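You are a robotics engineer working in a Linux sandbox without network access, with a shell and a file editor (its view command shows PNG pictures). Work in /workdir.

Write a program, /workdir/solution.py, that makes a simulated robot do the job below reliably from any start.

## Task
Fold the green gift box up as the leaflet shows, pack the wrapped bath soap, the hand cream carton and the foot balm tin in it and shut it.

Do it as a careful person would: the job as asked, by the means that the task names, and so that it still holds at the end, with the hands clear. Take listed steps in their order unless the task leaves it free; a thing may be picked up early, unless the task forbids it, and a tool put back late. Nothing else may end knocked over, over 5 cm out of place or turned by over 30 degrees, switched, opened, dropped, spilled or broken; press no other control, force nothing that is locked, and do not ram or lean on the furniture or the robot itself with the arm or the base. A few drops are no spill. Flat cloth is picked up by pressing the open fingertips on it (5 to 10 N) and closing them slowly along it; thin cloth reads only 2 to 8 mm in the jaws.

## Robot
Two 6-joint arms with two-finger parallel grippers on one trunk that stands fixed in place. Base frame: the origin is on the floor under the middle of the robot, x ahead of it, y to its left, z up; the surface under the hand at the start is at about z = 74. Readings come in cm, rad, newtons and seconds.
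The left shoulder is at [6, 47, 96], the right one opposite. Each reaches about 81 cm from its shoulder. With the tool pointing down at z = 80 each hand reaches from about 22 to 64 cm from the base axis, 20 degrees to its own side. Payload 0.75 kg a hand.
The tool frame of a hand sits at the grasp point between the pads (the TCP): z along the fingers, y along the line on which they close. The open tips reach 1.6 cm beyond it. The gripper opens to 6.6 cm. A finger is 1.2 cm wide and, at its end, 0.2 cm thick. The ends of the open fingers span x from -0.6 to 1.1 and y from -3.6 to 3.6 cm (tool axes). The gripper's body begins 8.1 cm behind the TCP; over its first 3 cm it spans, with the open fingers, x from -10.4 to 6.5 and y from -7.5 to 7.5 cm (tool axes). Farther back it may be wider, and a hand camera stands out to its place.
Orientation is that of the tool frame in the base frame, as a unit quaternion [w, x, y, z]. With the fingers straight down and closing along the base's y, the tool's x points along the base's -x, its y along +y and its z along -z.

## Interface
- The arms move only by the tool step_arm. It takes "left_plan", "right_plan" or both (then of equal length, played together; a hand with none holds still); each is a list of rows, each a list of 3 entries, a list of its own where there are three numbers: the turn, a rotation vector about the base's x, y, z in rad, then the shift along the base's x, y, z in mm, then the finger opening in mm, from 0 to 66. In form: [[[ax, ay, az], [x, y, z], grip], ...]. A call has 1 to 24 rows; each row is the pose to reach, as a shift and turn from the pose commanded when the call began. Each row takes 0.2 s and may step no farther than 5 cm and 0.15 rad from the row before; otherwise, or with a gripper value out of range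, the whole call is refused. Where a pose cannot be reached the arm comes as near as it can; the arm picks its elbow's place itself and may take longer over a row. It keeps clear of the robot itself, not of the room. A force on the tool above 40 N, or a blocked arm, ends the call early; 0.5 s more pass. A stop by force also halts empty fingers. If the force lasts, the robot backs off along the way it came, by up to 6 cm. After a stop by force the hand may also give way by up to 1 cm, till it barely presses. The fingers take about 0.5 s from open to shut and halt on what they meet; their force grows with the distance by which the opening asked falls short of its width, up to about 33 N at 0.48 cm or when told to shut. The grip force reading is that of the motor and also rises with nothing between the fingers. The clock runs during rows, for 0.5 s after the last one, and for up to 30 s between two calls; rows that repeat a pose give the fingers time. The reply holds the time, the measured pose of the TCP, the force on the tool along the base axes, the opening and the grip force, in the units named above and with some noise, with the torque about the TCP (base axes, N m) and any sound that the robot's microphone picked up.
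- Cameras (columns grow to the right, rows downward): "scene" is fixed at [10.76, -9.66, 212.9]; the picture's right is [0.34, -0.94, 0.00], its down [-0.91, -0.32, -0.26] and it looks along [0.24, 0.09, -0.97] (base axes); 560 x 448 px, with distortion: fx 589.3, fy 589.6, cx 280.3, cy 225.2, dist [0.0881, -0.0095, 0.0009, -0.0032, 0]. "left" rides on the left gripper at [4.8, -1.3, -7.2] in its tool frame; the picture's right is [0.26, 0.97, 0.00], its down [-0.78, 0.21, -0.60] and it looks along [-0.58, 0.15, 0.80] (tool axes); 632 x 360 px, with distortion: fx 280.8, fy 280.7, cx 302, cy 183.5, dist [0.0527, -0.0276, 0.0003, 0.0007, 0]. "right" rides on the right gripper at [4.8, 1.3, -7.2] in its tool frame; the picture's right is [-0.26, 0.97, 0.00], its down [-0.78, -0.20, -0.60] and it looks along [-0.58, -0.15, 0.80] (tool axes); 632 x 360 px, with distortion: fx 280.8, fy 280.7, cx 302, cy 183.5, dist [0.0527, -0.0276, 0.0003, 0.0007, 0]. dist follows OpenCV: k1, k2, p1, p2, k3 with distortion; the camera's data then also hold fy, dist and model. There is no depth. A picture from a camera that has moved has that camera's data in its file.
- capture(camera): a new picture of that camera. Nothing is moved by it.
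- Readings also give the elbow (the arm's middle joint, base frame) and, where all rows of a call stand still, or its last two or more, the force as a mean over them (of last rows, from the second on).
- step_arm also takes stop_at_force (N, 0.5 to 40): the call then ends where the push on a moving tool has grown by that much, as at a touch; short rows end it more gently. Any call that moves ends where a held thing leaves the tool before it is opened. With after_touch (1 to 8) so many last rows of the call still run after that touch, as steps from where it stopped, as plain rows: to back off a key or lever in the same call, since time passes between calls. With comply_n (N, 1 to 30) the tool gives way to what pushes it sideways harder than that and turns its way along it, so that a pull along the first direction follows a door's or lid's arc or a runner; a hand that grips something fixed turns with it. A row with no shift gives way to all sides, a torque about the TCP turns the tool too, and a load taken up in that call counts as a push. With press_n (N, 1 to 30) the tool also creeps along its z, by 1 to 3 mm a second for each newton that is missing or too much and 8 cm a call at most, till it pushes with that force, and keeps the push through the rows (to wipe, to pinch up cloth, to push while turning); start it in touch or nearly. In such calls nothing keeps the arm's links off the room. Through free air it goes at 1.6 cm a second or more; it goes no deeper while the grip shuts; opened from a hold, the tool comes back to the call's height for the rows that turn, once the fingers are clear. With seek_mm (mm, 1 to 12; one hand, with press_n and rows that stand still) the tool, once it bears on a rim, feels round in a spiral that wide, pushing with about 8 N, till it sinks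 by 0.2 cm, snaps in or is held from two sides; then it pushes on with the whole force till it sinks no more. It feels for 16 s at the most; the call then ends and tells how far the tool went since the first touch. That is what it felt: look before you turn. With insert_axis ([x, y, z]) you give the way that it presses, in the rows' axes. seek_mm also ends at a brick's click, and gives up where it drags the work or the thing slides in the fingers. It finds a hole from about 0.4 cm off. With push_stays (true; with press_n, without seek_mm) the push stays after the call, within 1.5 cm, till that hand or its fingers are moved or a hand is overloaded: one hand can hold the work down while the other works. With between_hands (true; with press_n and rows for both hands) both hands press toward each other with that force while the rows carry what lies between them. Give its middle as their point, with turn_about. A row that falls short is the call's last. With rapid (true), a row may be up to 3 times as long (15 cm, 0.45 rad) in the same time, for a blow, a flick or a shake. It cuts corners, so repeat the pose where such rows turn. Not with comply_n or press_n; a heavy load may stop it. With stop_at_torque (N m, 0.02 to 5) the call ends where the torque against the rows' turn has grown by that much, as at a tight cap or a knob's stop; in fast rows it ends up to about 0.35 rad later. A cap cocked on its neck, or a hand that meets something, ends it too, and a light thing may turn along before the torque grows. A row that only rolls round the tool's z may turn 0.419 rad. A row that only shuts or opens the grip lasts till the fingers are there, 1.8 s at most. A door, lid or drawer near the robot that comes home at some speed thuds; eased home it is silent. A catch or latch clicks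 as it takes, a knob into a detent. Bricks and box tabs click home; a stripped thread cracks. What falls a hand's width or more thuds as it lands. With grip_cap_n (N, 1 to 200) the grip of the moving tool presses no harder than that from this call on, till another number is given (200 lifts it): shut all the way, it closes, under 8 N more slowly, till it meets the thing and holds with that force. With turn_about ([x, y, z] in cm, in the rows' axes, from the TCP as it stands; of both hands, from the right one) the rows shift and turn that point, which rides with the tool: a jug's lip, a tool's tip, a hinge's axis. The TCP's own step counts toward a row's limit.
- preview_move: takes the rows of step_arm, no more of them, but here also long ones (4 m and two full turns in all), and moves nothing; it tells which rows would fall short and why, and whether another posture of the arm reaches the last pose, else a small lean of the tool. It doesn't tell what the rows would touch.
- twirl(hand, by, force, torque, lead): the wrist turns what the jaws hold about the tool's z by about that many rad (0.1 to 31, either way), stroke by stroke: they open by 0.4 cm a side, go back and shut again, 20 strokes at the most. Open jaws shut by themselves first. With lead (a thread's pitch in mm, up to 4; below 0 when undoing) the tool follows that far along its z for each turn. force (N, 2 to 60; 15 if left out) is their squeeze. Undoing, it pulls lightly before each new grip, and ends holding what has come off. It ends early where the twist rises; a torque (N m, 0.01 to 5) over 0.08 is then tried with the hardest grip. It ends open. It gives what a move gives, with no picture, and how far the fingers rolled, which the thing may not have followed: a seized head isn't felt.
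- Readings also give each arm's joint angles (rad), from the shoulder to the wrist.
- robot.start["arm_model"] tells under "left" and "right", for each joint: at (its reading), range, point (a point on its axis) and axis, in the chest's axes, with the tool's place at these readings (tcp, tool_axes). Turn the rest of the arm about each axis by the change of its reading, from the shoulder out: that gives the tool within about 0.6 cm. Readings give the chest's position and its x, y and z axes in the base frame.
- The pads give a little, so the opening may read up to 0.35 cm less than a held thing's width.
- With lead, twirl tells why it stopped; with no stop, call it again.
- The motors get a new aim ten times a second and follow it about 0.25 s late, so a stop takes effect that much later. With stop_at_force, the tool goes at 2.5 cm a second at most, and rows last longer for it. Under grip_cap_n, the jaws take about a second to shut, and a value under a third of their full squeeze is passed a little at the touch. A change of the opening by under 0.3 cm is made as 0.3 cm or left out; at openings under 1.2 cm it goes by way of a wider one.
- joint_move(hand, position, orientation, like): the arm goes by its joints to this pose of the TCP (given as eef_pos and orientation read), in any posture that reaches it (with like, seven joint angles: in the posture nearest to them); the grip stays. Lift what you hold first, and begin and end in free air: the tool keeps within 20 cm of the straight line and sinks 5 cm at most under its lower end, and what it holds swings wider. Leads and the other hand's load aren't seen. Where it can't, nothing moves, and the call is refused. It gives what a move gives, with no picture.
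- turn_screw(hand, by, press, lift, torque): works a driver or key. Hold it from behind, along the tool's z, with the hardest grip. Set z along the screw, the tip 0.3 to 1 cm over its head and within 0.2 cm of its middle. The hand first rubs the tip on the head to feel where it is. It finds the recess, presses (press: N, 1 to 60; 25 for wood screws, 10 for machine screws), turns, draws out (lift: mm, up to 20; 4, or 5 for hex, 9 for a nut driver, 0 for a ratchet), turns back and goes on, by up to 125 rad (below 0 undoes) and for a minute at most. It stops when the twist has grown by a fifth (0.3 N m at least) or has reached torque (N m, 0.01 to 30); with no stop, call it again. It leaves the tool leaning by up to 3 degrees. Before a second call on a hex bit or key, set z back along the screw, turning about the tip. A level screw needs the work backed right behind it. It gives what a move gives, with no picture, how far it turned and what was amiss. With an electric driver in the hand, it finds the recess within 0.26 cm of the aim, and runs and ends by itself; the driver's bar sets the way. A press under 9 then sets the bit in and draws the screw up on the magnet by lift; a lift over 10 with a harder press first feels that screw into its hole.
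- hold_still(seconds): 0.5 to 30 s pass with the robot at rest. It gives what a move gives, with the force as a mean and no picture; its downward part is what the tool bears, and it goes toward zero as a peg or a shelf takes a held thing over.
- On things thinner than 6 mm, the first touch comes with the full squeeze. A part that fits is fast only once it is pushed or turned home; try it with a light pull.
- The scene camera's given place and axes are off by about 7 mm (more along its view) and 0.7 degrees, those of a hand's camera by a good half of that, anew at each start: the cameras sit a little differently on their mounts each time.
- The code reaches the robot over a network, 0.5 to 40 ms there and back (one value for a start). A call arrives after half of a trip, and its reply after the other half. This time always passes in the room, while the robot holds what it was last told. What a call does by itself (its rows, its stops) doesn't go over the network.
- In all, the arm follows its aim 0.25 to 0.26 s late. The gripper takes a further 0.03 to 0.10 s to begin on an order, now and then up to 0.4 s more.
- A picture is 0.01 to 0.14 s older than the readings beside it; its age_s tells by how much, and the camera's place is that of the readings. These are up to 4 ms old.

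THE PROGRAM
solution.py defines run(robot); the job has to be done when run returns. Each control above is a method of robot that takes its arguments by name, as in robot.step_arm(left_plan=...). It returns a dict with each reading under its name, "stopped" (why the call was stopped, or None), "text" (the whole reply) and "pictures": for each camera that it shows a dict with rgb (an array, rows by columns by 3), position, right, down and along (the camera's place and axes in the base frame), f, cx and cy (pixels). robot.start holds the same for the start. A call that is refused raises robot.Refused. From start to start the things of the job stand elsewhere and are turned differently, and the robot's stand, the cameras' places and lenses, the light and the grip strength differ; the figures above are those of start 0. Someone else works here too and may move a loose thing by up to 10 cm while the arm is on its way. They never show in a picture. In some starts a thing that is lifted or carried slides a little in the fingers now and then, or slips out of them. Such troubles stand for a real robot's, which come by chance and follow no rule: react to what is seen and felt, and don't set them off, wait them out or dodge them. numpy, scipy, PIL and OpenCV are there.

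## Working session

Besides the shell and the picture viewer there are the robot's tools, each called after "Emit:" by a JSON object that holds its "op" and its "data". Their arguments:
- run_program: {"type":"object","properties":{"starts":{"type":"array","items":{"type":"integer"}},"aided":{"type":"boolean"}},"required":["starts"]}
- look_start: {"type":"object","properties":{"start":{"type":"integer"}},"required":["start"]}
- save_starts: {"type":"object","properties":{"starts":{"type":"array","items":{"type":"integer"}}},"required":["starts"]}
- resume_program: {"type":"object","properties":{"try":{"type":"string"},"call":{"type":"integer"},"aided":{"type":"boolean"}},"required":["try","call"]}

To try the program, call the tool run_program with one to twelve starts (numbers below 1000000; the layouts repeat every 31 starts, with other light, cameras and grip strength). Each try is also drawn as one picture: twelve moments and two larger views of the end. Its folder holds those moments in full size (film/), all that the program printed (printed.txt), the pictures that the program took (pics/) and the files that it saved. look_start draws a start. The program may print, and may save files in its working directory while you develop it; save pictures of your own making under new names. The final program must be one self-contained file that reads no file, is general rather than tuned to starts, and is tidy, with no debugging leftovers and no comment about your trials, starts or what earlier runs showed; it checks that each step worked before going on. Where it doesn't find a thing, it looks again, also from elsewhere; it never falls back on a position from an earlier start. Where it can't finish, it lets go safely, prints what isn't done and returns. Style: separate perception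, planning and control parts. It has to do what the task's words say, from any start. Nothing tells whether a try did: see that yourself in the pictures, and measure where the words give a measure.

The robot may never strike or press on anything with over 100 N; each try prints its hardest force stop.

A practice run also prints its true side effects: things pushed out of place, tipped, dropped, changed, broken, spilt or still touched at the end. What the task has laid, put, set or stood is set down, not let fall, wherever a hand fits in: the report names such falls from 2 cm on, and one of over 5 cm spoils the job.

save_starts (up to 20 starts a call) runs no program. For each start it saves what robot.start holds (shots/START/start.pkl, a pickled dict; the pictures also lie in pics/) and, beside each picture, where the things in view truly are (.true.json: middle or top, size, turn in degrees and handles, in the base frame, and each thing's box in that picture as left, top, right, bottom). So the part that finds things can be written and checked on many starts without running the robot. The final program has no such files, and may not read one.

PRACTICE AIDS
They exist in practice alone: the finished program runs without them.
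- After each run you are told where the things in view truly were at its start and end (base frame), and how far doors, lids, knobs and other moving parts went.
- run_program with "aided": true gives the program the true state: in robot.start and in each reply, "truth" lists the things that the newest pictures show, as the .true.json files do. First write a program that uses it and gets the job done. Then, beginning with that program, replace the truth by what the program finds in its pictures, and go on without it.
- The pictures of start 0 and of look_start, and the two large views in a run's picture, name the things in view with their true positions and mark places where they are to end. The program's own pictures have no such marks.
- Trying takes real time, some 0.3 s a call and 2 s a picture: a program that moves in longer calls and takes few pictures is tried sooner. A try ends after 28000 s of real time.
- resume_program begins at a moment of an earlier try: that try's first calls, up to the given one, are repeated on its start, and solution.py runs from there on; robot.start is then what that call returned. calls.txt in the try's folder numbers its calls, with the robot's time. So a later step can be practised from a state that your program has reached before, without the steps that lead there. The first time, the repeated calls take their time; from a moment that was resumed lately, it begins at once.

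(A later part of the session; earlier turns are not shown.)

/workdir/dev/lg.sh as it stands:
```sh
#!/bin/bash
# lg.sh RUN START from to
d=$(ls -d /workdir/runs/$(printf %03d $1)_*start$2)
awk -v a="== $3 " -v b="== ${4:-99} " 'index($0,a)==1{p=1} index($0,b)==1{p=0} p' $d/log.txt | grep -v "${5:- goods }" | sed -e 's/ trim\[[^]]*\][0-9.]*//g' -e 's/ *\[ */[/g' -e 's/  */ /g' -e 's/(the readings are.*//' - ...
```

```bash
cd /workdir; cat src/g_job.py
```

```text
# ---------------------------------------------------------------- the job

Crease = namedtuple('Crease', 'least aim peak limit')
CREASES = {'side': Crease(79.5, 85, 139, 140), 'wing': Crease(84, 89, 156, 168), 'flap': Crease(64, 73, 130, 150)}
EARS = ('right back ear', 'left back ear', 'right front ear', 'left front ear')
EAR_LEAST = (87, 87, 83, 83)
FRONT_HINGES = {'front wall': (0, 100), 'wall top': (0, 110), 'inner wall': (0, 115)}
LID_HINGES = {'back wall': (0, 100), 'lid': (-5, 100)}
LATCHED = {'front wall': 90, 'wall top': 86, 'inner wall': 94, 'left side': 89, 'right side': 89,
           'left front ear': 90, 'right front ear': 90}
SHUT = {'back wall': 89, 'lid': 92, 'lid flap': 87, 'left lid wing': 90, 'right lid wing': 90}
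TABS = 2
WALL_TOP = (0, -8.35, 5.6)
FRONT_WORK = [(Front,), (Seat,), (Pin, 'left', (0, 3, CARD))]
RAISING_WORK = [(LidLift,), (LidPush,), (Pin, 'right', (0, 0, CARD))]
SHUTTING_WORK = [(LidPush,), (Tuck,)]


def ear_work(name):
    return [(Ear, name), (Pin, 'left', (0, 8, CARD)) if 'front' in name else (Pin, 'right', (0, -8, CARD))]


class Job(Worker):
    """The steps of the job.  Each starts from what it finds, so it can be tried again."""

    def survey(self, pictures):
        """Find the leaflet, the table and the blank, roughly."""
        room = self.room
        for again in (False, True):
            room.leaflet = None
            views = [self.view(camera, None if again else pictures[camera]) for camera in ('scene', *HANDS)]
            room.leaflet = find_leaflet(views) or Leaflet(300, 0, 0)
            for view in views:
                view.hide(room.leaflet)
            found = search_box(views, Box(40, 10), range(-180, 180, 5))
            room.box, wrong = track_box(views[:1], found, {}, 2)
            room.table = Tabletop(views[0])
            if wrong < 0.1:
                return
            self.park(*HANDS)
        raise Trouble('the flat box is nowhere to be seen')

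    def calibrate(self):
        """Measure the arms' and cameras' errors against the flat blank, and note where all things are."""
        room, shots = self.room, []
        self.look(drift=2)
        for hand in HANDS:
            self.park(OTHER[hand])
            for way in lookouts(room, hand, self.box.at(0, 2 - 6 * MIRROR[hand])):
                self.travel(hand, way, hold=2)
                picture = self.hands.capture(hand)
                shots.append((hand, self.hands[hand].q, picture))
        self.park('right')
        if self.look(drift=2) > 1.2:
            raise Setback('the box has been moved')
        picture = self.hands.capture('scene')
        room.box, room.offsets = self.eyes.calibrate(shots, self.view('scene', picture), self.box, room.leaflet)
        for hand in HANDS:
            self.hands[hand].correct(room.offsets[hand], np.zeros(6))
        views = [self.eyes.scene_view(picture)]
        views += [self.eyes.hand_view(hand, picture, q + room.offsets[hand], 66) for hand, q, picture in shots]
        room.leaflet, room.table = find_leaflet(views[:1] + views[1::3]) or room.leaflet, Tabletop(views[0])
        for view in views:
            view.hide(room.leaflet)
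        self.seek_goods(self.spot_goods(views[:1] + views[:0:-1], GOOD_SIZES))

    def bend(self, name, later):
        """Work a panel's crease till the panel stays up by itself."""
        crease, plan, angles = CREASES[name.split()[-1]], None, []
        peak, hinges = crease.peak, {name: (-3, 125), **{ear: (-27, 7) for ear in EARS if PANELS[ear].parent == name}}
        for _ in range(12):
            if self.box.angles[name] >= crease.least:
                return
            if plan is None or self.room.rate(plan) < 0.3:
                self.make_ready([[(Bend, name)], *later])
                plan = self.choose(Bend.options(self.box, name))
                self.park(OTHER[plan.hand])
                plan = self.approach(plan, lambda plan: plan.keys[0], hinges)
            angles.append(self.box.angles[name])
            reached = self.bend_once(plan, peak, (-2.5, -2, -3.2)[(len(angles) - 1) % 3])
            self.look(plan.hand, hinges=hinges, drift=1.5)
            plan = plan.again(self.box)
            if reached >= peak:
                peak = min(peak + 1.3 * max(crease.aim - self.box.angles[name], 0), crease.limit)
        raise Trouble(f'the {name} does not stay up')

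    def bend_once(self, plan, peak, level):
        """One stroke on a crease, towards `peak` if the panel stands high enough; returns the angle aimed at."""
        hands, hand, arm = self.hands, plan.hand, self.hands[plan.hand]
        rest, width, tilt = max(self.box.angles[plan.name], 0), plan.width, plan.TILT
        first = level if rest < 10 else -1.
        edge = width * cos(rest) + CARD / 2 * sin(rest)
        spot = plan.crease - min(6.1 - edge, 0.8 * width) * plan.out
        hands.go(hand, plan.way(spot + 6 * UP, first, 66), hold=0)
        tip = hands.touch(hand, plan.way(spot, first, 66), grip_cap_n=15)
        if abs(tip[2] - spot[2]) > 0.9:
            raise Setback(f'the finger did not come down beside the {plan.name}')
        gap = 10 * ((plan.crease - tip) @ plan.out + edge)
        hands.go(hand, plan.way(tip, first, 66, -22 * UP),
                 *[plan.way(tip, first, g, opening=max(g, gap)) for g in (*np.arange(62, gap - 8, -4.), gap - 9)],
                 hold=3, force_rate=8)

        tip, back = arm.at(fingertip(-plan.sign, arm.gap)), arm.gap / 10 + 0.08 - edge
        height, ways = width * sin(rest), []
        for angle in np.linspace(first, tilt, 14)[1:]:
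            slope = np.degrees(np.arcsin(np.clip((height + back * sin(angle)) / width, -1, sin(max(62, rest)))))
            gap = 10 * (back * cos(angle) + width * cos(slope) + CARD / 2 * sin(slope))
            ways.append(plan.way(tip, angle, gap - np.interp(slope, [25, 45, 62], [12, 8, 0]), opening=gap))
        aimed = tilt + slope
        if slope > 52:
            aimed = min(peak, tilt + 90 + 30 * (back > 0.62 * width))
            reach = back * cos(tilt) + width * cos(aimed - tilt)
            if aimed > tilt + 90:
                reach = back * sin(180 - aimed) / sin(180 - aimed + tilt)
            last = 10 * (reach + CARD / 2)
            ways += [plan.way(tip, tilt, g) for g in (*np.arange(gap - 3.5, last + 3, -3.5), last)]
        hands.go(hand, *ways, hold=8, grip_cap_n=15 if rest < 46 else 25)

        gaps, tip = np.linspace(min(arm.gap + 4, 65), 66, 8), arm.at(fingertip(-plan.sign, arm.gap))
        hands.go(hand, *[plan.way(tip, angle, g, -12 * UP)
                         for g, angle in zip(gaps, np.interp(range(8), [0, 3, 7], [tilt, tilt - 8, 5]))],
                 Way(force=ZERO), plan.way(tip + UP, 5, 66), plan.way(tip + 8 * UP, 0, 66), force_rate=7)
        return aimed

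    def fold_ear(self, name, later, least):
        hinges, peak = {name: (-30, 125)}, Ear.PEAK
        for _ in range(4):
            if self.box.angles[name] >= least:
                return
            self.make_ready([ear_work(name), *later])
            plan = self.choose(Ear.options(self.box, name))
            self.unpin(plan.hand)
            flat = self.box.angles['front wall' if 'back' in name else 'back wall'] < 15
            self.pin(plan, [(0, -y * plan.corner[1], CARD) for y in (11.5, 4, 1)] if flat else [WALL_TOP])
            plan = self.approach(plan.again(self.box),
                                 lambda plan: plan.way(self.box.angles[name], 30).shifted(6 * UP), hinges)
            rest = self.box.angles[name]
            side = PANELS[name].parent
            splay = (self.box.on(side, PANELS[name].crease + 2 * PANELS[side].outward)
                     - self.box.folded({side: 90}).on(side, PANELS[name].crease + 2 * PANELS[side].outward))
            self.pinch(plan.hand, plan.way(rest, 30).shifted(splay * FLAT))
            self.hands.go(plan.hand, *[plan.way(angle, 0) for angle in (*np.arange(rest, peak, 6.3), peak)], hold=10)
            self.hands.go(plan.hand, *[plan.way(angle, 0) for angle in np.linspace(peak, 90, 12)],
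                          Way(gap=30), plan.way(90, 50).shifted(6 * UP))
            self.look(plan.hand, hinges={**hinges, side: (self.box.angles[side], self.box.angles[side] + 1)})
            peak = Ear.PEAK + 5
        raise Trouble(f'the {name} does not stay in')

    def fold_front(self, later):
        if self.hands.clicks < TABS:
            self.latch_front(self.bring_front_over(later))
        self.room.box, self.loose = self.box.folded(LATCHED), {}
        self.look('right')

    def bring_front_over(self, later):
        """Leaves the right hand pinching the front wall and the inner wall; returns its plan."""
        self.make_ready([FRONT_WORK, *later])
        plan = self.choose(Front.options(self.box))
        self.unpin('right')
        self.pin(plan, [(0, y, CARD) for y in (2, 3.5, 5, 11.5)])
        for _ in range(5):
            plan = self.approach(plan.again(self.box), lambda plan: plan.keys[0], FRONT_HINGES)
            if sum(self.box.angles[name] for name in FRONT_HINGES) > 42:
                self.roll_front(plan)
                return plan
            self.crease_front(plan)
        raise Trouble('the front wall does not come up')

    def crease_front(self, plan):
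        """Lift the inner wall by its edge, take it, and bend the three creases by it."""
        hands, arm = self.hands, self.hands['right']
        hands.go('right', plan.way(-22, 4, 20, 66), hold=0)
        low = hands.touch('right', plan.way(-20.6, 0, 20, 66))[2] - TABLE
        hands.go('right', plan.way(-19.55, low, 20, 66, (8, 2)), speed=0.4, force_rate=2)
        ways = []
        for angle in (*np.arange(2, 26, 2.5), *range(27, 59, 3)):
            y, z = -14.3 - 5.3 * cos(angle), 5.3 * sin(angle)
            ways.append(plan.way(y, z + low, 20, 66, 9 * unit([-8.65 - y, 0.7 * z])))
        hands.go('right', *ways, hold=5)
        hands.go('right', Way(force=ZERO), plan.way(-21, 3 + low, 20, 66), plan.way(-21.5, 1.5 + low, 42, 45),
                 plan.way(-20.5, 0.2 + low, 42, 45))
        hands.settle('right')
        hands.go('right', plan.way(-18.6, 0.25 + low, 42, 45), plan.way(-17.1, 3 + low, 42, 45, (2, -4)), speed=0.6)
        hands.go('right', *[plan.way(-17.1, 3.2 + low, 42, gap, opening=gap + 2) for gap in (36, 27, 18, 9, 0)],
                 hold=3, grip_cap_n=200)

        def holding(wall, bent, *push):
            spot = self.box.to_local(self.box.folded({'front wall': wall, 'wall top': bent / 2, 'inner wall': bent / 2})
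                                     .on('inner wall', (0, -18.23, 0)))
            return plan.way(spot[1], spot[2] + low, np.clip(90 - wall - bent, -20, 42), 0, push)

        if arm.gap > 1.2:
            keys = [(15, 30, 2, -3), (8, 60, 6, 2), (3, 90, 8, 3), (0, 100, 10, 3)]
            hands.go('right', *[holding(*key) for key in between(keys, 7)], hold=10)
            keys = [(0, 88, 0, 0), (25, 75, 2, -5), (55, 58, 4, -5), (55, 58, 4, -5), (25, 75, 0, 0)]
            hands.go('right', *[holding(*key) for key in between(keys, 7)])
        hands.go('right', Way(gap=40, force=ZERO), Way(arm.goal.p - 4 * arm.goal.R[:, 2]), plan.keys[0])

    def roll_front(self, plan):
        """Push the front wall up with one finger while the other brings the inner wall down, and pinch both."""
        hands, arm = self.hands, self.hands['right']
        hands.go('right', plan.rolling(-21.5, 7, 48, 20), plan.rolling(-20.5, 2.6, 56, 20),
                 plan.rolling(-18.5, 2.1, 56, 20), *[plan.rolling(-18.5, 2.1, 56, gap) for gap in (30, 40, 50)])
        hands.settle('right')
        keys = [(-18.5, 2.1, 56, 50, 0, 0), (-15.3, 3.2, 57, 59, 1, 0), (-11.2, 3.7, 57, 60, 1, 0),
                (-9.6, 3.6, 55, 58, 1, 1), (-9.1, 3.4, 43, 53, 0, 3), (-9, 3.3, 30, 46, 0, 4),
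                (-9, 3.3, 10, 41, 0, 6), (-9, 3.2, -10, 30, 2, 4), (-8.9, 2.9, 0, 12, 2, 0)]
        hands.go('right', *[plan.rolling(*key[:4], key[4:]) for key in between(keys, 6)], grip_cap_n=200)
        for tilt in (-12, 0):
            hands.go('right', plan.rolling(-8.85 + arm.gap / 20, 2.6, tilt, 0, (2, 0)), hold=3)
        if not 5 < arm.gap < 13 or arm.at(TIPS)[2] > TABLE + 4.3:
            raise Setback('the inner wall did not come down')

    def latch_front(self, plan):
        """Press on the wall top and stroke the pinched walls downward till the tabs click."""
        hands = self.hands
        self.room.box = self.box.folded(LATCHED)
        self.unpin('left')
        seat = self.choose(Seat.options(self.box))
        hands.go('right', Way(force=-UP))
        high = hands['right'].goal
        for shift in (0, -0.4, 0.3):
            if hands.clicks >= TABS:
                break
            hands.go('right', Way(gap=0), hold=3, grip_cap_n=200)
            seat = self.approach(seat, lambda plan: plan.keys[0])
            tip = hands.touch('left', seat.way.shifted(shift * plan.back))
            hands.go('left', Way(tip, force=-25 * UP, point=seat.way.point), hold=2)
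            for _ in range(2):
                if hands.clicks < TABS:
                    hands.go('right', Way(gap=0), hold=3, grip_cap_n=15)
                    hands.go('right', Way(high.p - UP, force=-20 * UP), speed=0.3, force_rate=4, hold=2)
                    hands.go('right', Way(gap=16, force=ZERO), force_rate=10, hold=3)
                    hands.go('right', high._replace(gap=16))
            hands.lift_off('left', 3 * UP)
            hands.go('left', seat.keys[0], hold=0)
        hands.go('right', Way(gap=60, force=ZERO), hold=2, grip_cap_n=200)
        hands.lift_off('right', 9 * UP)
        if hands.clicks < TABS:
            raise Setback('the tabs did not click')

    def raise_lid(self, later):
        """Crease the back wall, so that it stands up with the lid."""
        hands, hinges = self.hands, {'back wall': (0, 95), 'lid': (0, 60)}
        for ear in EARS[:2]:
            self.fold_ear(ear, later, 85.5)
        for _ in range(3):
            self.make_ready([RAISING_WORK, *later])
            lift = self.choose(LidLift.options(self.box))
            self.unpin('left')
            self.pin(lift, [(0, 1, CARD), (0, -1, CARD), (0, -3, CARD)])
            lift = self.approach(lift.again(self.box), lambda plan: plan.way(plan.rest, 30).shifted(7 * UP), hinges)
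            self.pinch('left', lift.way(lift.rest, 30), 11)
            hands.go('left', *[lift.way(angle, 0, 7) for angle in np.linspace(lift.rest, lift.TOP, 14)], hold=10)
            hands.go('left', *[lift.way(angle, 0, pull) for angle, pull in np.linspace((lift.TOP, 7), (30, 0), 8)],
                     Way(gap=35))
            hands.go('left', Way(hands['left'].goal.p - 6 * hands['left'].goal.R[:, 2]), grip_cap_n=200)
            self.room.box = self.box.folded({'back wall': 30, 'lid': 3, 'lid flap': lift.flap - 4})
            self.approach(self.choose(LidPush.options(self.box)), lambda plan: plan.keys[0], hinges)
            if self.box.on('lid', (0, 30.28, 0))[2] > TABLE + 7:
                return self.unpin('right')
        raise Setback('the lid does not stay up')

    def pack(self, name):
        def targets():
            return [Good(name, *self.box.at(*PACKING[name])[:2], self.box.pose[2] + by) for by in (90, 270)]

        self.park('left')
        if self.packed:
            self.park('right')
            self.look(drift=2)
        self.spot_goods([self.view('scene')], [name, *self.packed])
        self.move_good(name, targets, into_box=True)
        self.packed.add(name)

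    def repack(self):
        """Pack again what is seen outside the box or lying on another good."""
        for _ in range(4):
            self.park(*HANDS)
            self.look(drift=2)
            missing = self.spot_goods([self.view('scene')], PACKING)
            seen = [self.room.goods[name] for name in PACKING if name not in missing]
            amiss = [good.name for i, good in enumerate(seen)
                     if np.abs(self.box.to_local(good.ring(0))).max() > 9.8
                     or any(earlier.gap_to(good) < -0.5 for earlier in seen[:i])]
            if not amiss:
                return
            self.packed.discard(amiss[0])
            self.pack(amiss[0])
        raise Trouble(f'the {amiss[0]} does not lie properly in the box')

    def shut(self):
        self.make_ready([SHUTTING_WORK])
        tuck = self.approach(self.choose(Tuck.options(self.box)), lambda plan: plan.keys[0], LID_HINGES)
        if self.box.angles['back wall'] + self.box.angles['lid'] < 160:
            self.tuck_flap(tuck, self.swing_lid(tuck))
        self.press_lid(tuck.again(self.box))
        self.room.box = self.box.folded(SHUT)
        self.park('left')
        self.travel('right', lookouts(self.room, 'right', self.box.at(0, -4))[1])
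        self.look('right', hinges={'lid': (30, 94)})
        if self.box.angles['lid'] < 84:
            raise Setback('the lid has sprung open')
        self.park('right')

    def swing_lid(self, tuck):
        """While the right hand steadies the box, get the left one under the lid and bring it half way over."""
        hands = self.hands
        tip = hands.touch('right', tuck.way(-8.4, 5.6))
        hands.go('right', Way(tip, force=-15 * UP, point=TIPS))
        push = self.approach(self.choose(LidPush.options(self.box)), lambda plan: plan.keys[0], LID_HINGES)
        wall, lid = self.box.angles['back wall'], self.box.angles['lid']
        if self.box.on('lid', (0, 30.28, 0))[2] < TABLE + 5:
            raise Setback('the lid lies too low')
        keys = [(wall, lid, 13, 2.6, 55), (50, max(lid, 10), 12, 0.2, 57), (70, max(lid, 12), 8, 0.2, 57),
                (85, max(lid, 15), 5, 0.2, 57), (92, max(lid, 20), 4.3, 0.2, 52), (92, max(lid, 50), 4.3, 0.2, 45)]
        if wall + lid > 75:
            keys[:5] = [(wall, lid, 1, 2.5, 55), (92, lid, 1, 0.2, 55)]
        start = push.way(*keys[0])
        hands.go('left', start.shifted(6.5 * push.back + 3.5 * UP), start, speed=2)
        hands.go('left', *[push.way(*key) for key in between(keys, 7)])
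        hands.go('left', *[push.straddle(angle, 0, 3 * i) for i, angle in enumerate((50, 52, 54, 55))], hold=2)
        hands.go('right', Way(force=ZERO), tuck.way(-13, 7.5))
        lid = find_lid(self.view('right'), self.box.folded({'back wall': 90}))
        if lid is None or lid > 72:
            raise Setback('the flap does not hang where it can be tucked in')
        self.room.box = self.box.folded({'back wall': 90, 'lid': lid})
        self.look('right')
        return push.again(self.box)

    def tuck_flap(self, tuck, push):
        """Bend the flap in with the right hand and draw it down, while the left one backs the box."""
        hands, tuck = self.hands, tuck.again(self.box)
        lid, flap = self.box.angles['lid'], self.box.angles['lid flap']
        hands.go('right', tuck.on_flap(lid, flap, 2.5), tuck.on_flap(lid, flap, 0.6))
        hands.settle('right')
        keys = between([(lid, 55, flap, 0, 9), (lid + 4, 58, 108, 8, 6), (76, 72, 106, 8, 5)], 12)
        hands.follow({'right': [tuck.on_flap(lid, flap, push=force) for lid, _, flap, force, _ in keys],
                      'left': [push.straddle(lid, 0.8 * force, down) for _, lid, _, force, down in keys]}, hold=3)
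        if self.box.to_local(hands['right'].at(TIPS))[1] < -7.9:
            raise Setback('the flap did not bend in')
        hands.follow({'right': [Way(force=ZERO), tuck.way(-11.5, 7.5)],
                      'left': [push.straddle(76, 0, 9), push.straddle(80, 0, 10)]}, speed=1, force_rate=3)

    def press_lid(self, tuck):
        """Press the lid down near its front edge, and feel that it goes all the way."""
        hands = self.hands
        hands.go('right', tuck.way(-11, 12), tuck.way(-5.5, 11.5))
        hands.go('right', tuck.way(-5.5, 5.7), tuck.way(-5.5, 5.7)._replace(force=-8 * UP), speed=0.8, hold=2)
        height = hands['right'].at(TIPS)[2] - TABLE
        if not self.parked('left'):
            hands.lift_off('left', 9 * UP, 66)
        hands.lift_off('right', 9 * UP)
        if height > 6.4:
            raise Setback('the lid does not go down')

    def steps(self, pictures):
        """What is to be done, in words and as calls."""
        def side_order():
            sides = ['left side', 'right side']
            return sorted(sides, key=lambda side: -self.room.rate_work([(Bend, side)], self.box.pose[None])[0])

        lid_parts = ('right lid wing', 'left lid wing', 'lid flap')
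        works = ([ear_work(name) for name in EARS] + [FRONT_WORK] + [[(Bend, name)] for name in lid_parts]
                 + [RAISING_WORK, SHUTTING_WORK])
        yield 'find the box', lambda: self.survey(pictures)
        yield 'measure the box and the goods', self.calibrate
        yield 'raise the first side', lambda: self.bend(side_order()[0], [[(Bend, side_order()[1])]])
        yield 'raise the second side', lambda: [self.bend(side, works) for side in side_order()]
        for i, name in enumerate(EARS):
            yield f'fold the {name} in', lambda name=name, i=i: self.fold_ear(name, works[i + 1:], EAR_LEAST[i])
        yield 'roll the front wall over the ears', lambda: self.fold_front(works[5:])
        for i, name in enumerate(lid_parts):
            yield f'fold the {name}', lambda name=name, i=i: self.bend(name, works[6 + i:])
        yield 'raise the back wall and the lid', lambda: self.raise_lid(works[9:])
        for name in PACKING:
            yield f'pack the {name}', lambda name=name: self.pack(name)
        yield 'see that the goods are in the box', self.repack
        yield 'shut the lid', self.shut

    def persist(self, step):
        """Do a step, drawing back and looking anew after each setback."""
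        self.loose = {}
        for tries in range(6):
            try:
                if tries:
                    self.recover()
                if tries and self.room.goods:
                    self.look(hinges=self.loose, drift=2)
                return step()
            except Setback as setback:
                if tries == 5:
                    raise
                print(f'Trying again: {setback}.')
                self.cramped = isinstance(setback, Cramped)


def between(keys, count):
    """`count` steps from each row of numbers to the next."""
    return np.vstack([np.linspace(a, b, count + 1)[1:] for a, b in zip(keys, keys[1:])])


def run(robot):
    job = Job(robot)
    steps = list(job.steps(robot.start['pictures']))
    for i, (_, step) in enumerate(steps):
        try:
            job.persist(step)
        except Trouble as trouble:
            print(f'Stopped: {trouble}. Not done: ' + '; '.join(words for words, _ in steps[i:]) + '.')
            try:
                job.recover()
            except Trouble as further:
                print(f'The hands could not be drawn back: {further}.')
            return
    print('The box is folded, packed and shut.')
```

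```bash
cd /workdir; cat src/f_skills.py; dev/lg.sh 103 341 17 99 xxxx
```

```text
# ---------------------------------------------------------------- skills

class Worker:
    """Looking, getting about, and moving the box and the goods."""

    def __init__(self, robot):
        self.hands, self.eyes, self.room = Hands(robot), Eyes(robot.start['pictures']), Room()
        self.held, self.cramped, self.loose, self.packed = None, False, {}, set()

    @property
    def box(self):
        return self.room.box

    def view(self, camera, picture=None):
        picture = picture or self.hands.capture(camera)
        if camera == 'scene':
            view = self.eyes.scene_view(picture)
        else:
            arm = self.hands[camera]
            arm.correct(arm.offsets, np.zeros(6))
            view = self.eyes.hand_view(camera, picture, arm.q + arm.offsets, arm.gap)
        if self.room.leaflet:
            view.hide(self.room.leaflet)
        return view

    def look(self, *hands, hinges=None, drift=0.8):
        """Find the box and some of its hinges anew; returns how far it was from where it was thought."""
        views, before = [self.view(camera) for camera in ('scene', *hands)], self.box
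        self.loose.update(hinges or {})
        box, wrong = track_box(views, before, hinges or {}, drift)
        if wrong > 0.05:
            found = search_box(views[:1], box, before.pose[2] + np.arange(-45, 46, 5))
            start = found if track_box(views, found, hinges or {}, 2)[1] < wrong else before
            box, wrong = track_box(views, start, hinges or {}, 2 if start is found else drift)
        if wrong > 0.25:
            raise Setback('the box does not look as it should')
        self.room.box = box
        for hand, view in zip(hands, views[1:]):
            self.hands[hand].trim_by(view.error)
        return norm(box.at(0, 10) - before.at(0, 10)) + 0.15 * abs(box.pose[2] - before.pose[2])

    def spot_goods(self, views, names, near=None):
        """Note where these goods are seen, anywhere or near a point; returns the names of those that are not."""
        def allowed(point):
            return (self.room.table.inside(point) > -6 and self.room.leaflet.distance(point) > 0
                    and (norm(point - MIDDLE) < 60 if near is None else norm(point - near) < 14))

        for view in views:
            view.hide(Outsides(self.box, view.position, *PANELS), view.green > 0.05)
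        missing = []
        for name in names:
            good = next(filter(None, (find_good(view, name, allowed) for view in views)), None)
            if good:
                self.room.goods[name] = good
            else:
                missing.append(name)
        return missing

    def seek_goods(self, names):
        """Look for goods with the scene camera, and if need be from several places with the hands."""
        missing = self.spot_goods([self.view('scene')], names)
        for hand, x, y in (('right', 38, -28), ('right', 26, -24), ('right', 52, -24), ('right', 40, -6),
                           ('right', 36, -44), ('left', 36, 6), ('left', 36, 26)):
            if not missing:
                return
            self.travel(hand, lookouts(self.room, hand, np.array([x, y, TABLE]))[0])
            missing = self.spot_goods([self.view(hand), self.view('scene')], missing)
        if missing:
            raise Trouble(f'the {missing[0]} is nowhere to be seen')

    def travel(self, hand, way, load=None, hold=1):
        """Go through free air to a waypoint, sending the other hand off if it is in the way."""
        other = self.hands[OTHER[hand]]
        route, spare = self.room.route(hand, self.hands[hand].goal, way, other.balls(), load)
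        if spare < -0.5 and not other.goal.force.any() and way is not PARKING[hand] and not self.parked(other.hand):
            self.park(other.hand)
            route, spare = self.room.route(hand, self.hands[hand].goal, way, other.balls(), load)
        if spare < -2.5:
            raise Setback(f'the {hand} hand has no clear way')
        self.hands.go(hand, *route, speed=4.5, turn_rate=0.135, by_joints=True, hold=hold)
        self.hands.take_bearings(hand)

    def parked(self, hand):
        return norm(self.hands[hand].goal.p - PARKING[hand].p) < 4

    def unpin(self, hand):
        if self.hands[hand].goal.force.any():
            self.hands.lift_off(hand, 9 * UP)

    def park(self, *hands):
        for hand in hands:
            self.unpin(hand)
            if not self.parked(hand):
                self.travel(hand, PARKING[hand])

    def choose(self, plans, beside=None):
        plan = self.room.best(plans, beside)
        if plan is None:
            raise Cramped('no hand can get at the box there')
        return plan

    def approach(self, plan, hover, hinges=None):
        """Go to `hover(plan)` and look, till the box is where the plan has it; returns the plan as it then is."""
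        for _ in range(3):
            self.travel(plan.hand, hover(plan))
            moved = self.look(plan.hand, hinges=hinges)
            plan = plan.again(self.box)
            if moved < 2:
                return plan
            if self.room.rate(plan) < 0:
                break
        raise Setback('the box has been moved')

    def pin(self, plan, spots):
        """Have the other hand hold the box down, clear of a plan's hand."""
        hand = OTHER[plan.hand]
        arm = self.hands[hand]
        if arm.goal.force.any() and apart(plan.balls(), arm.balls()).min() > 3:
            return
        self.unpin(hand)
        pins = [pin for spot in spots for pin in Pin.options(self.box, hand, spot)]
        pin = self.choose([pin for pin in pins if self.room.rate(pin) > 0 and pin.spares_box()], plan)
        pin = self.approach(pin, lambda pin: pin.keys[0])
        tip = self.hands.touch(hand, pin.way)
        if abs(tip[2] - pin.way.p[2]) > 0.8:
            raise Setback('the finger did not come down on the box')
        self.hands.go(hand, Way(tip, force=-22 * UP, point=TIPS))

    def make_ready(self, works):
        """Bring the box to where the first of the works can be done, and the goods out of its way."""
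        room = self.room
        for _ in range(6):
            ease = room.rate_work(works[0], self.box.pose[None])[0]
            if ease > room.ENOUGH and not self.cramped:
                break
            targets = room.stations(works, max(self.box.angles['left side'], self.box.angles['right side']) > 70)
            if self.cramped:
                self.cramped, targets = False, [t for t in targets if norm(t - self.box.pose) > 4]
            elif targets and ease > max(0, room.rate_work(works[0], targets[0][None])[0] - 0.5):
                break
            if not targets:
                break
            self.park(*HANDS)
            self.move_box(*room.first_haul(targets))
        plans = [self.choose(kind.options(self.box, *given)) for kind, *given in works[0]]
        self.clear_goods([plan.balls() for plan in plans])

    def move_box(self, plan, poses):
        hand, sweep = plan.hand, [self.box.moved(pose) for pose in poses[::2]]
        self.clear_goods([(box.cloud()[None, ::2], 1.) for box in sweep] + [plan.again(box).balls() for box in sweep])
        plan = self.approach(plan, lambda plan: plan.keys[0])
        poses = np.linspace(self.box.pose, poses[-1], 7)
        if isinstance(plan, Drag):
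            tip = self.hands.touch(hand, plan.way)
            shift = np.r_[poses[-1, :2] - poses[0, :2], 0]
            self.hands.go(hand, Way(tip, force=-10 * UP, point=TIPS),
                          Way(tip + shift, force=4 * unit(shift) - 10 * UP, point=TIPS), speed=1.2)
            self.hands.lift_off(hand, 8 * UP)
        else:
            self.pinch(hand, plan.way)
            ways = [plan.again(self.box.moved(pose)).way._replace(gap=0) for pose in poses]
            self.hands.go(hand, *[way.shifted(0.3 * UP) for way in ways], ways[-1], speed=1.5, turn_rate=0.06)
            self.hands.go(hand, Way(gap=30), ways[-1].shifted(8 * UP)._replace(gap=30))
        self.room.box = self.box.moved(poses[-1])
        self.look(hand, drift=2)

    def pinch(self, hand, way, force=200):
        """Come down over an edge of card and shut the fingers on it."""
        self.hands.go(hand, way.shifted(-3.5 * way.R[:, 2]), way, speed=2)
        self.hands.settle(hand)
        self.hands.go(hand, Way(gap=0), hold=2 if force > 30 else 5, grip_cap_n=force)
        if not 1.2 < self.hands[hand].gap < 6:
            raise Setback('the fingers did not take the card')

    def clear_goods(self, keep_off):
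        """Put aside the goods that lie too near some sets of balls."""
        names = [name for name in GOOD_SIZES if name not in self.packed]
        if names:
            self.spot_goods([self.view('scene')], names)
        for name in names:
            if name not in self.room.goods:
                self.seek_goods([name])
            good = self.room.goods[name]
            if min(clear_of(balls, good.cloud()).min() for balls in keep_off) < 2:
                self.park('left')
                places = self.room.waiting_places(good, keep_off)
                self.move_good(name, lambda: places)

    def move_good(self, name, targets, into_box=False):
        """Bring a good to one of `targets()` and see that it is there."""
        for _ in range(6):
            plan = self.take(name, targets, into_box)
            if plan and self.put(plan, targets if into_box else None):
                return
        raise Trouble(f'the {name} could not be moved')

    def take(self, name, targets, into_box):
        """Pick a good up; returns the plan for the rest, or None if that is to be tried again."""
        if name not in self.room.goods:
            self.seek_goods([name])
        good = self.room.goods[name]
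        plan = self.room.transfer(good, targets(), into_box)
        if plan is None:
            places = self.room.waiting_places(good, [])
            if into_box and self.room.transfer(good, places):
                self.move_good(name, lambda: places)
            else:
                self.pull_nearer(good)
            return None
        hand, arm = plan.hand, self.hands[plan.hand]
        self.travel(hand, plan.lookout)
        del self.room.goods[name]
        if self.spot_goods([self.view(hand)], [name], good.origin):
            return None
        seen = plan.again(self.room.goods[name], plan.target)
        if norm(seen.good.origin - good.origin) > 2.5 or abs(seen.good.pose[2] - plan.good.pose[2]) > 15:
            return None
        plan = seen
        self.hands.go(hand, plan.pick.shifted(3 * UP))
        self.hands.settle(hand)
        self.hands.go(hand, plan.pick, speed=1)
        if arm.at(TIPS)[2] < plan.pick.p[2] + 0.8:
            self.hands.go(hand, Way(gap=10 * good.width - 14), hold=5, grip_cap_n=15)
        if not self.grips(hand):
            self.hands.go(hand, plan.pick, plan.lookout)
            return None
        self.held = plan
        del self.room.goods[name]
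        self.hands.go(hand, plan.pick.shifted(8.5 * UP)._replace(gap=None), hold=0)
        return plan

    def grips(self, hand):
        arm = self.hands[hand]
        return arm.squeeze > 4 and arm.gap > arm.goal.gap + 2

    def put(self, plan, targets):
        """Set the held good down; returns whether it is then seen in its place."""
        hand, name = plan.hand, plan.good.name
        gap = self.hands[hand].goal.gap
        if self.grips(hand):
            self.travel(hand, plan.entry.shifted(8.5 * UP)._replace(gap=gap), plan.load)
        if targets and self.grips(hand):
            self.look(hand)
            plan = plan.again(plan.good, targets()[0])
            self.hands.go(hand, plan.entry.shifted(7 * UP)._replace(gap=gap))
            self.hands.settle(hand)
            self.hands.go(hand, plan.entry.shifted(3.2 * UP)._replace(gap=gap))
        if not self.grips(hand):
            self.held = None
            self.hands.go(hand, Way(self.hands[hand].goal.p + 3 * UP, gap=plan.place.gap))
            return False
        self.hands.settle(hand)
        self.set_down(hand, plan.entry, plan.place)
        self.hands.go(hand, plan.place.shifted(7 * UP),
                      plan.place.shifted(9 * UP + 2.5 * plan.place.R[:, 0] * FLAT)._replace(gap=66))
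        if self.spot_goods([self.view(hand), self.view('scene')], [name], plan.target.origin):
            return False
        return norm(self.room.goods[name].origin - plan.target.origin) < (2 if targets else 3)

    def set_down(self, hand, entry, way):
        shut = way._replace(gap=None)
        self.hands.go(hand, entry.shifted(UP)._replace(gap=None), speed=1.5)
        self.hands.go(hand, shut.shifted(0.8 * UP), shut, shut._replace(force=-4 * UP), speed=0.5)
        self.hands.go(hand, Way(self.hands[hand].pose()[0], gap=way.gap, force=ZERO), hold=2)
        self.held = None

    def pull_nearer(self, good):
        """Slide a good that no hand can take, with the shut fingers on its top."""
        hand, start, end = self.room.pull(good)
        self.travel(hand, start.shifted(8 * UP))
        self.spot_goods([self.view(hand)], [good.name], good.origin)
        moved = self.room.goods.pop(good.name).origin - good.origin
        if norm(moved) < 2.5:
            tip, shift = self.hands.touch(hand, start.shifted(moved)), end.p - start.p
            self.hands.go(hand, Way(tip + shift, force=3 * unit(shift) - 6 * UP, point=TIPS), speed=1)
            self.hands.lift_off(hand, 8 * UP)
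        self.park(hand)

    def recover(self):
        """After a setback: put down what is held, let go and draw both hands back."""
        if self.held:
            hand, arm = self.held.hand, self.hands[self.held.hand]
            if self.grips(hand):
                self.travel(hand, self.held.pick.shifted(8.5 * UP)._replace(gap=arm.goal.gap), self.held.load)
                self.set_down(hand, self.held.pick, self.held.pick)
            self.held = None
        for hand in HANDS:
            arm = self.hands[hand]
            if not self.parked(hand):
                self.hands.go(hand, Way(arm.pose()[0], gap=min(arm.gap + 20, 66), force=ZERO), grip_cap_n=200)
                back = arm.goal.shifted(3 * UP - 5 * arm.goal.R[:, 2])
                if self.room.ease(hand, back.p, back.R, back.gap) > -1:
                    self.hands.go(hand, back, speed=2, hold=0)
        self.park(*HANDS)


== 17 #624 shut the lid[522s] bw=24 fw=90 iw=92 lbe=88 lfe=90 llw=83 ls=89 lf=69 rbe=88 rfe=90 rlw=93 rs=89 wt=87
 plan Tuck (1,) 5.0 
 #627 approach r[35.9 0.2 -8.9] e[-0.2 0. 0.2] bw=18/24 l=6/-1 w0.001
 plan LidPush (1,) 5.0 
 #635 approach l[35.9 0.3 -8.9] e[-0.2 0. 0.2] bw=19/24 l=6/-1 w0.000
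 #643 swing_lid r[35.9 0.2 -9. ] e[-0.2 -0.1 0. ] w0.022
Trying again: the lid does not go down.
 #659 persist[35.4 1.7 -2.6] e[-0.2 -0. -0.9] bw=13/36 l=65/42 w0.000
 plan Tuck (1,) 5.0 
 #662 approach r[35.4 1.6 -2.4] e[-0.2 -0.1 -0.5] bw=16/36 l=62/42 w0.003
 plan LidPush (1,) 5.0 
 #671 approach l[35.4 1.6 -1.5] e[-0.2 -0.1 0.4] bw=55/36 l=18/42 w0.001
 !674['stopped in row 12 (left hand): force at 40 N 
Trying again: a move was stopped: stopped in row 12 (left hand): force at 40 N 
 #681 persist[36.8 -0. -6.4] e[-0.3 -0.6 2.4] bw=76/50 l=17/52 w0.001
 plan Tuck (1,) 5.0 
 #684 approach r[36.9 0.5 -8.2] e[-0.2 -0.1 0.7] bw=77/50 l=18/52 w0.002
 plan LidPush (1,) 5.0 
 #693 approach l[36.9 0.5 -8.7] e[-0.2 -0.1 0.1] bw=58/50 l=41/52 w0.000
Trying again: the flap does not hang where it can be tucked in.
 #705 persist[36.8 -0.6 -9.5] e[-0.2 -0.1 -0.3] bw=56/52 l=45/52 w0.001
 plan Tuck (1,) 5.0 
 #708 approach r[36.8 -0.6 -9.2] e[-0.2 -0.1 -0. ] bw=56/52 l=44/52 w0.001
 plan LidPush (1,) 5.0 
 #716 approach l[36.7 -0.6 -9.4] e[-0.3 -0.1 -0.2] bw=56/52 l=44/52 w0.001
Trying again: the flap does not hang where it can be tucked in.
 #728 persist[36.7 -1.8 -10.7] e[-0.2 -0.1 -0.3] bw=56/52 l=44/51 w0.001
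 plan Tuck (1,) 5.0 
 #731 approach r[36.7 -1.7 -10.6] e[-0.2 -0. -0.1] bw=56/52 l=44/51 w0.001
 plan LidPush (1,) 5.0 
 #740 approach l[36.7 -1.8 -10.7] e[-0.2 -0.1 -0.3] bw=56/52 l=44/51 w0.001
Trying again: the flap does not hang where it can be tucked in.
 #752 persist[36.6 -2.8 -11.5] e[-0.2 -0.1 -0.3] bw=57/52 l=43/51 w0.003
 plan Tuck (1,) 5.0 
 #755 approach r[36.5 -2.8 -11.4] e[-0.3 -0.1 -0.3] bw=57/52 l=43/51 w0.002
 plan LidPush (1,) 5.0 
 #764 approach l[36.6 -2.8 -11.5] e[-0.2 -0.1 -0.4] bw=55/52 l=44/51 w0.001
FAILED Setback('the flap does not hang where it can be tucked in')
travel err[0.3 0.5 0.6][-0.1 0.1 -0.1]
#769[641s] bw=90 fw=90 iw=90 lbe=90 lfe=90 llw=76 ls=89 l=40 lf=76 rbe=90 rfe=90 rlw=92 rs=89 wt=89
```

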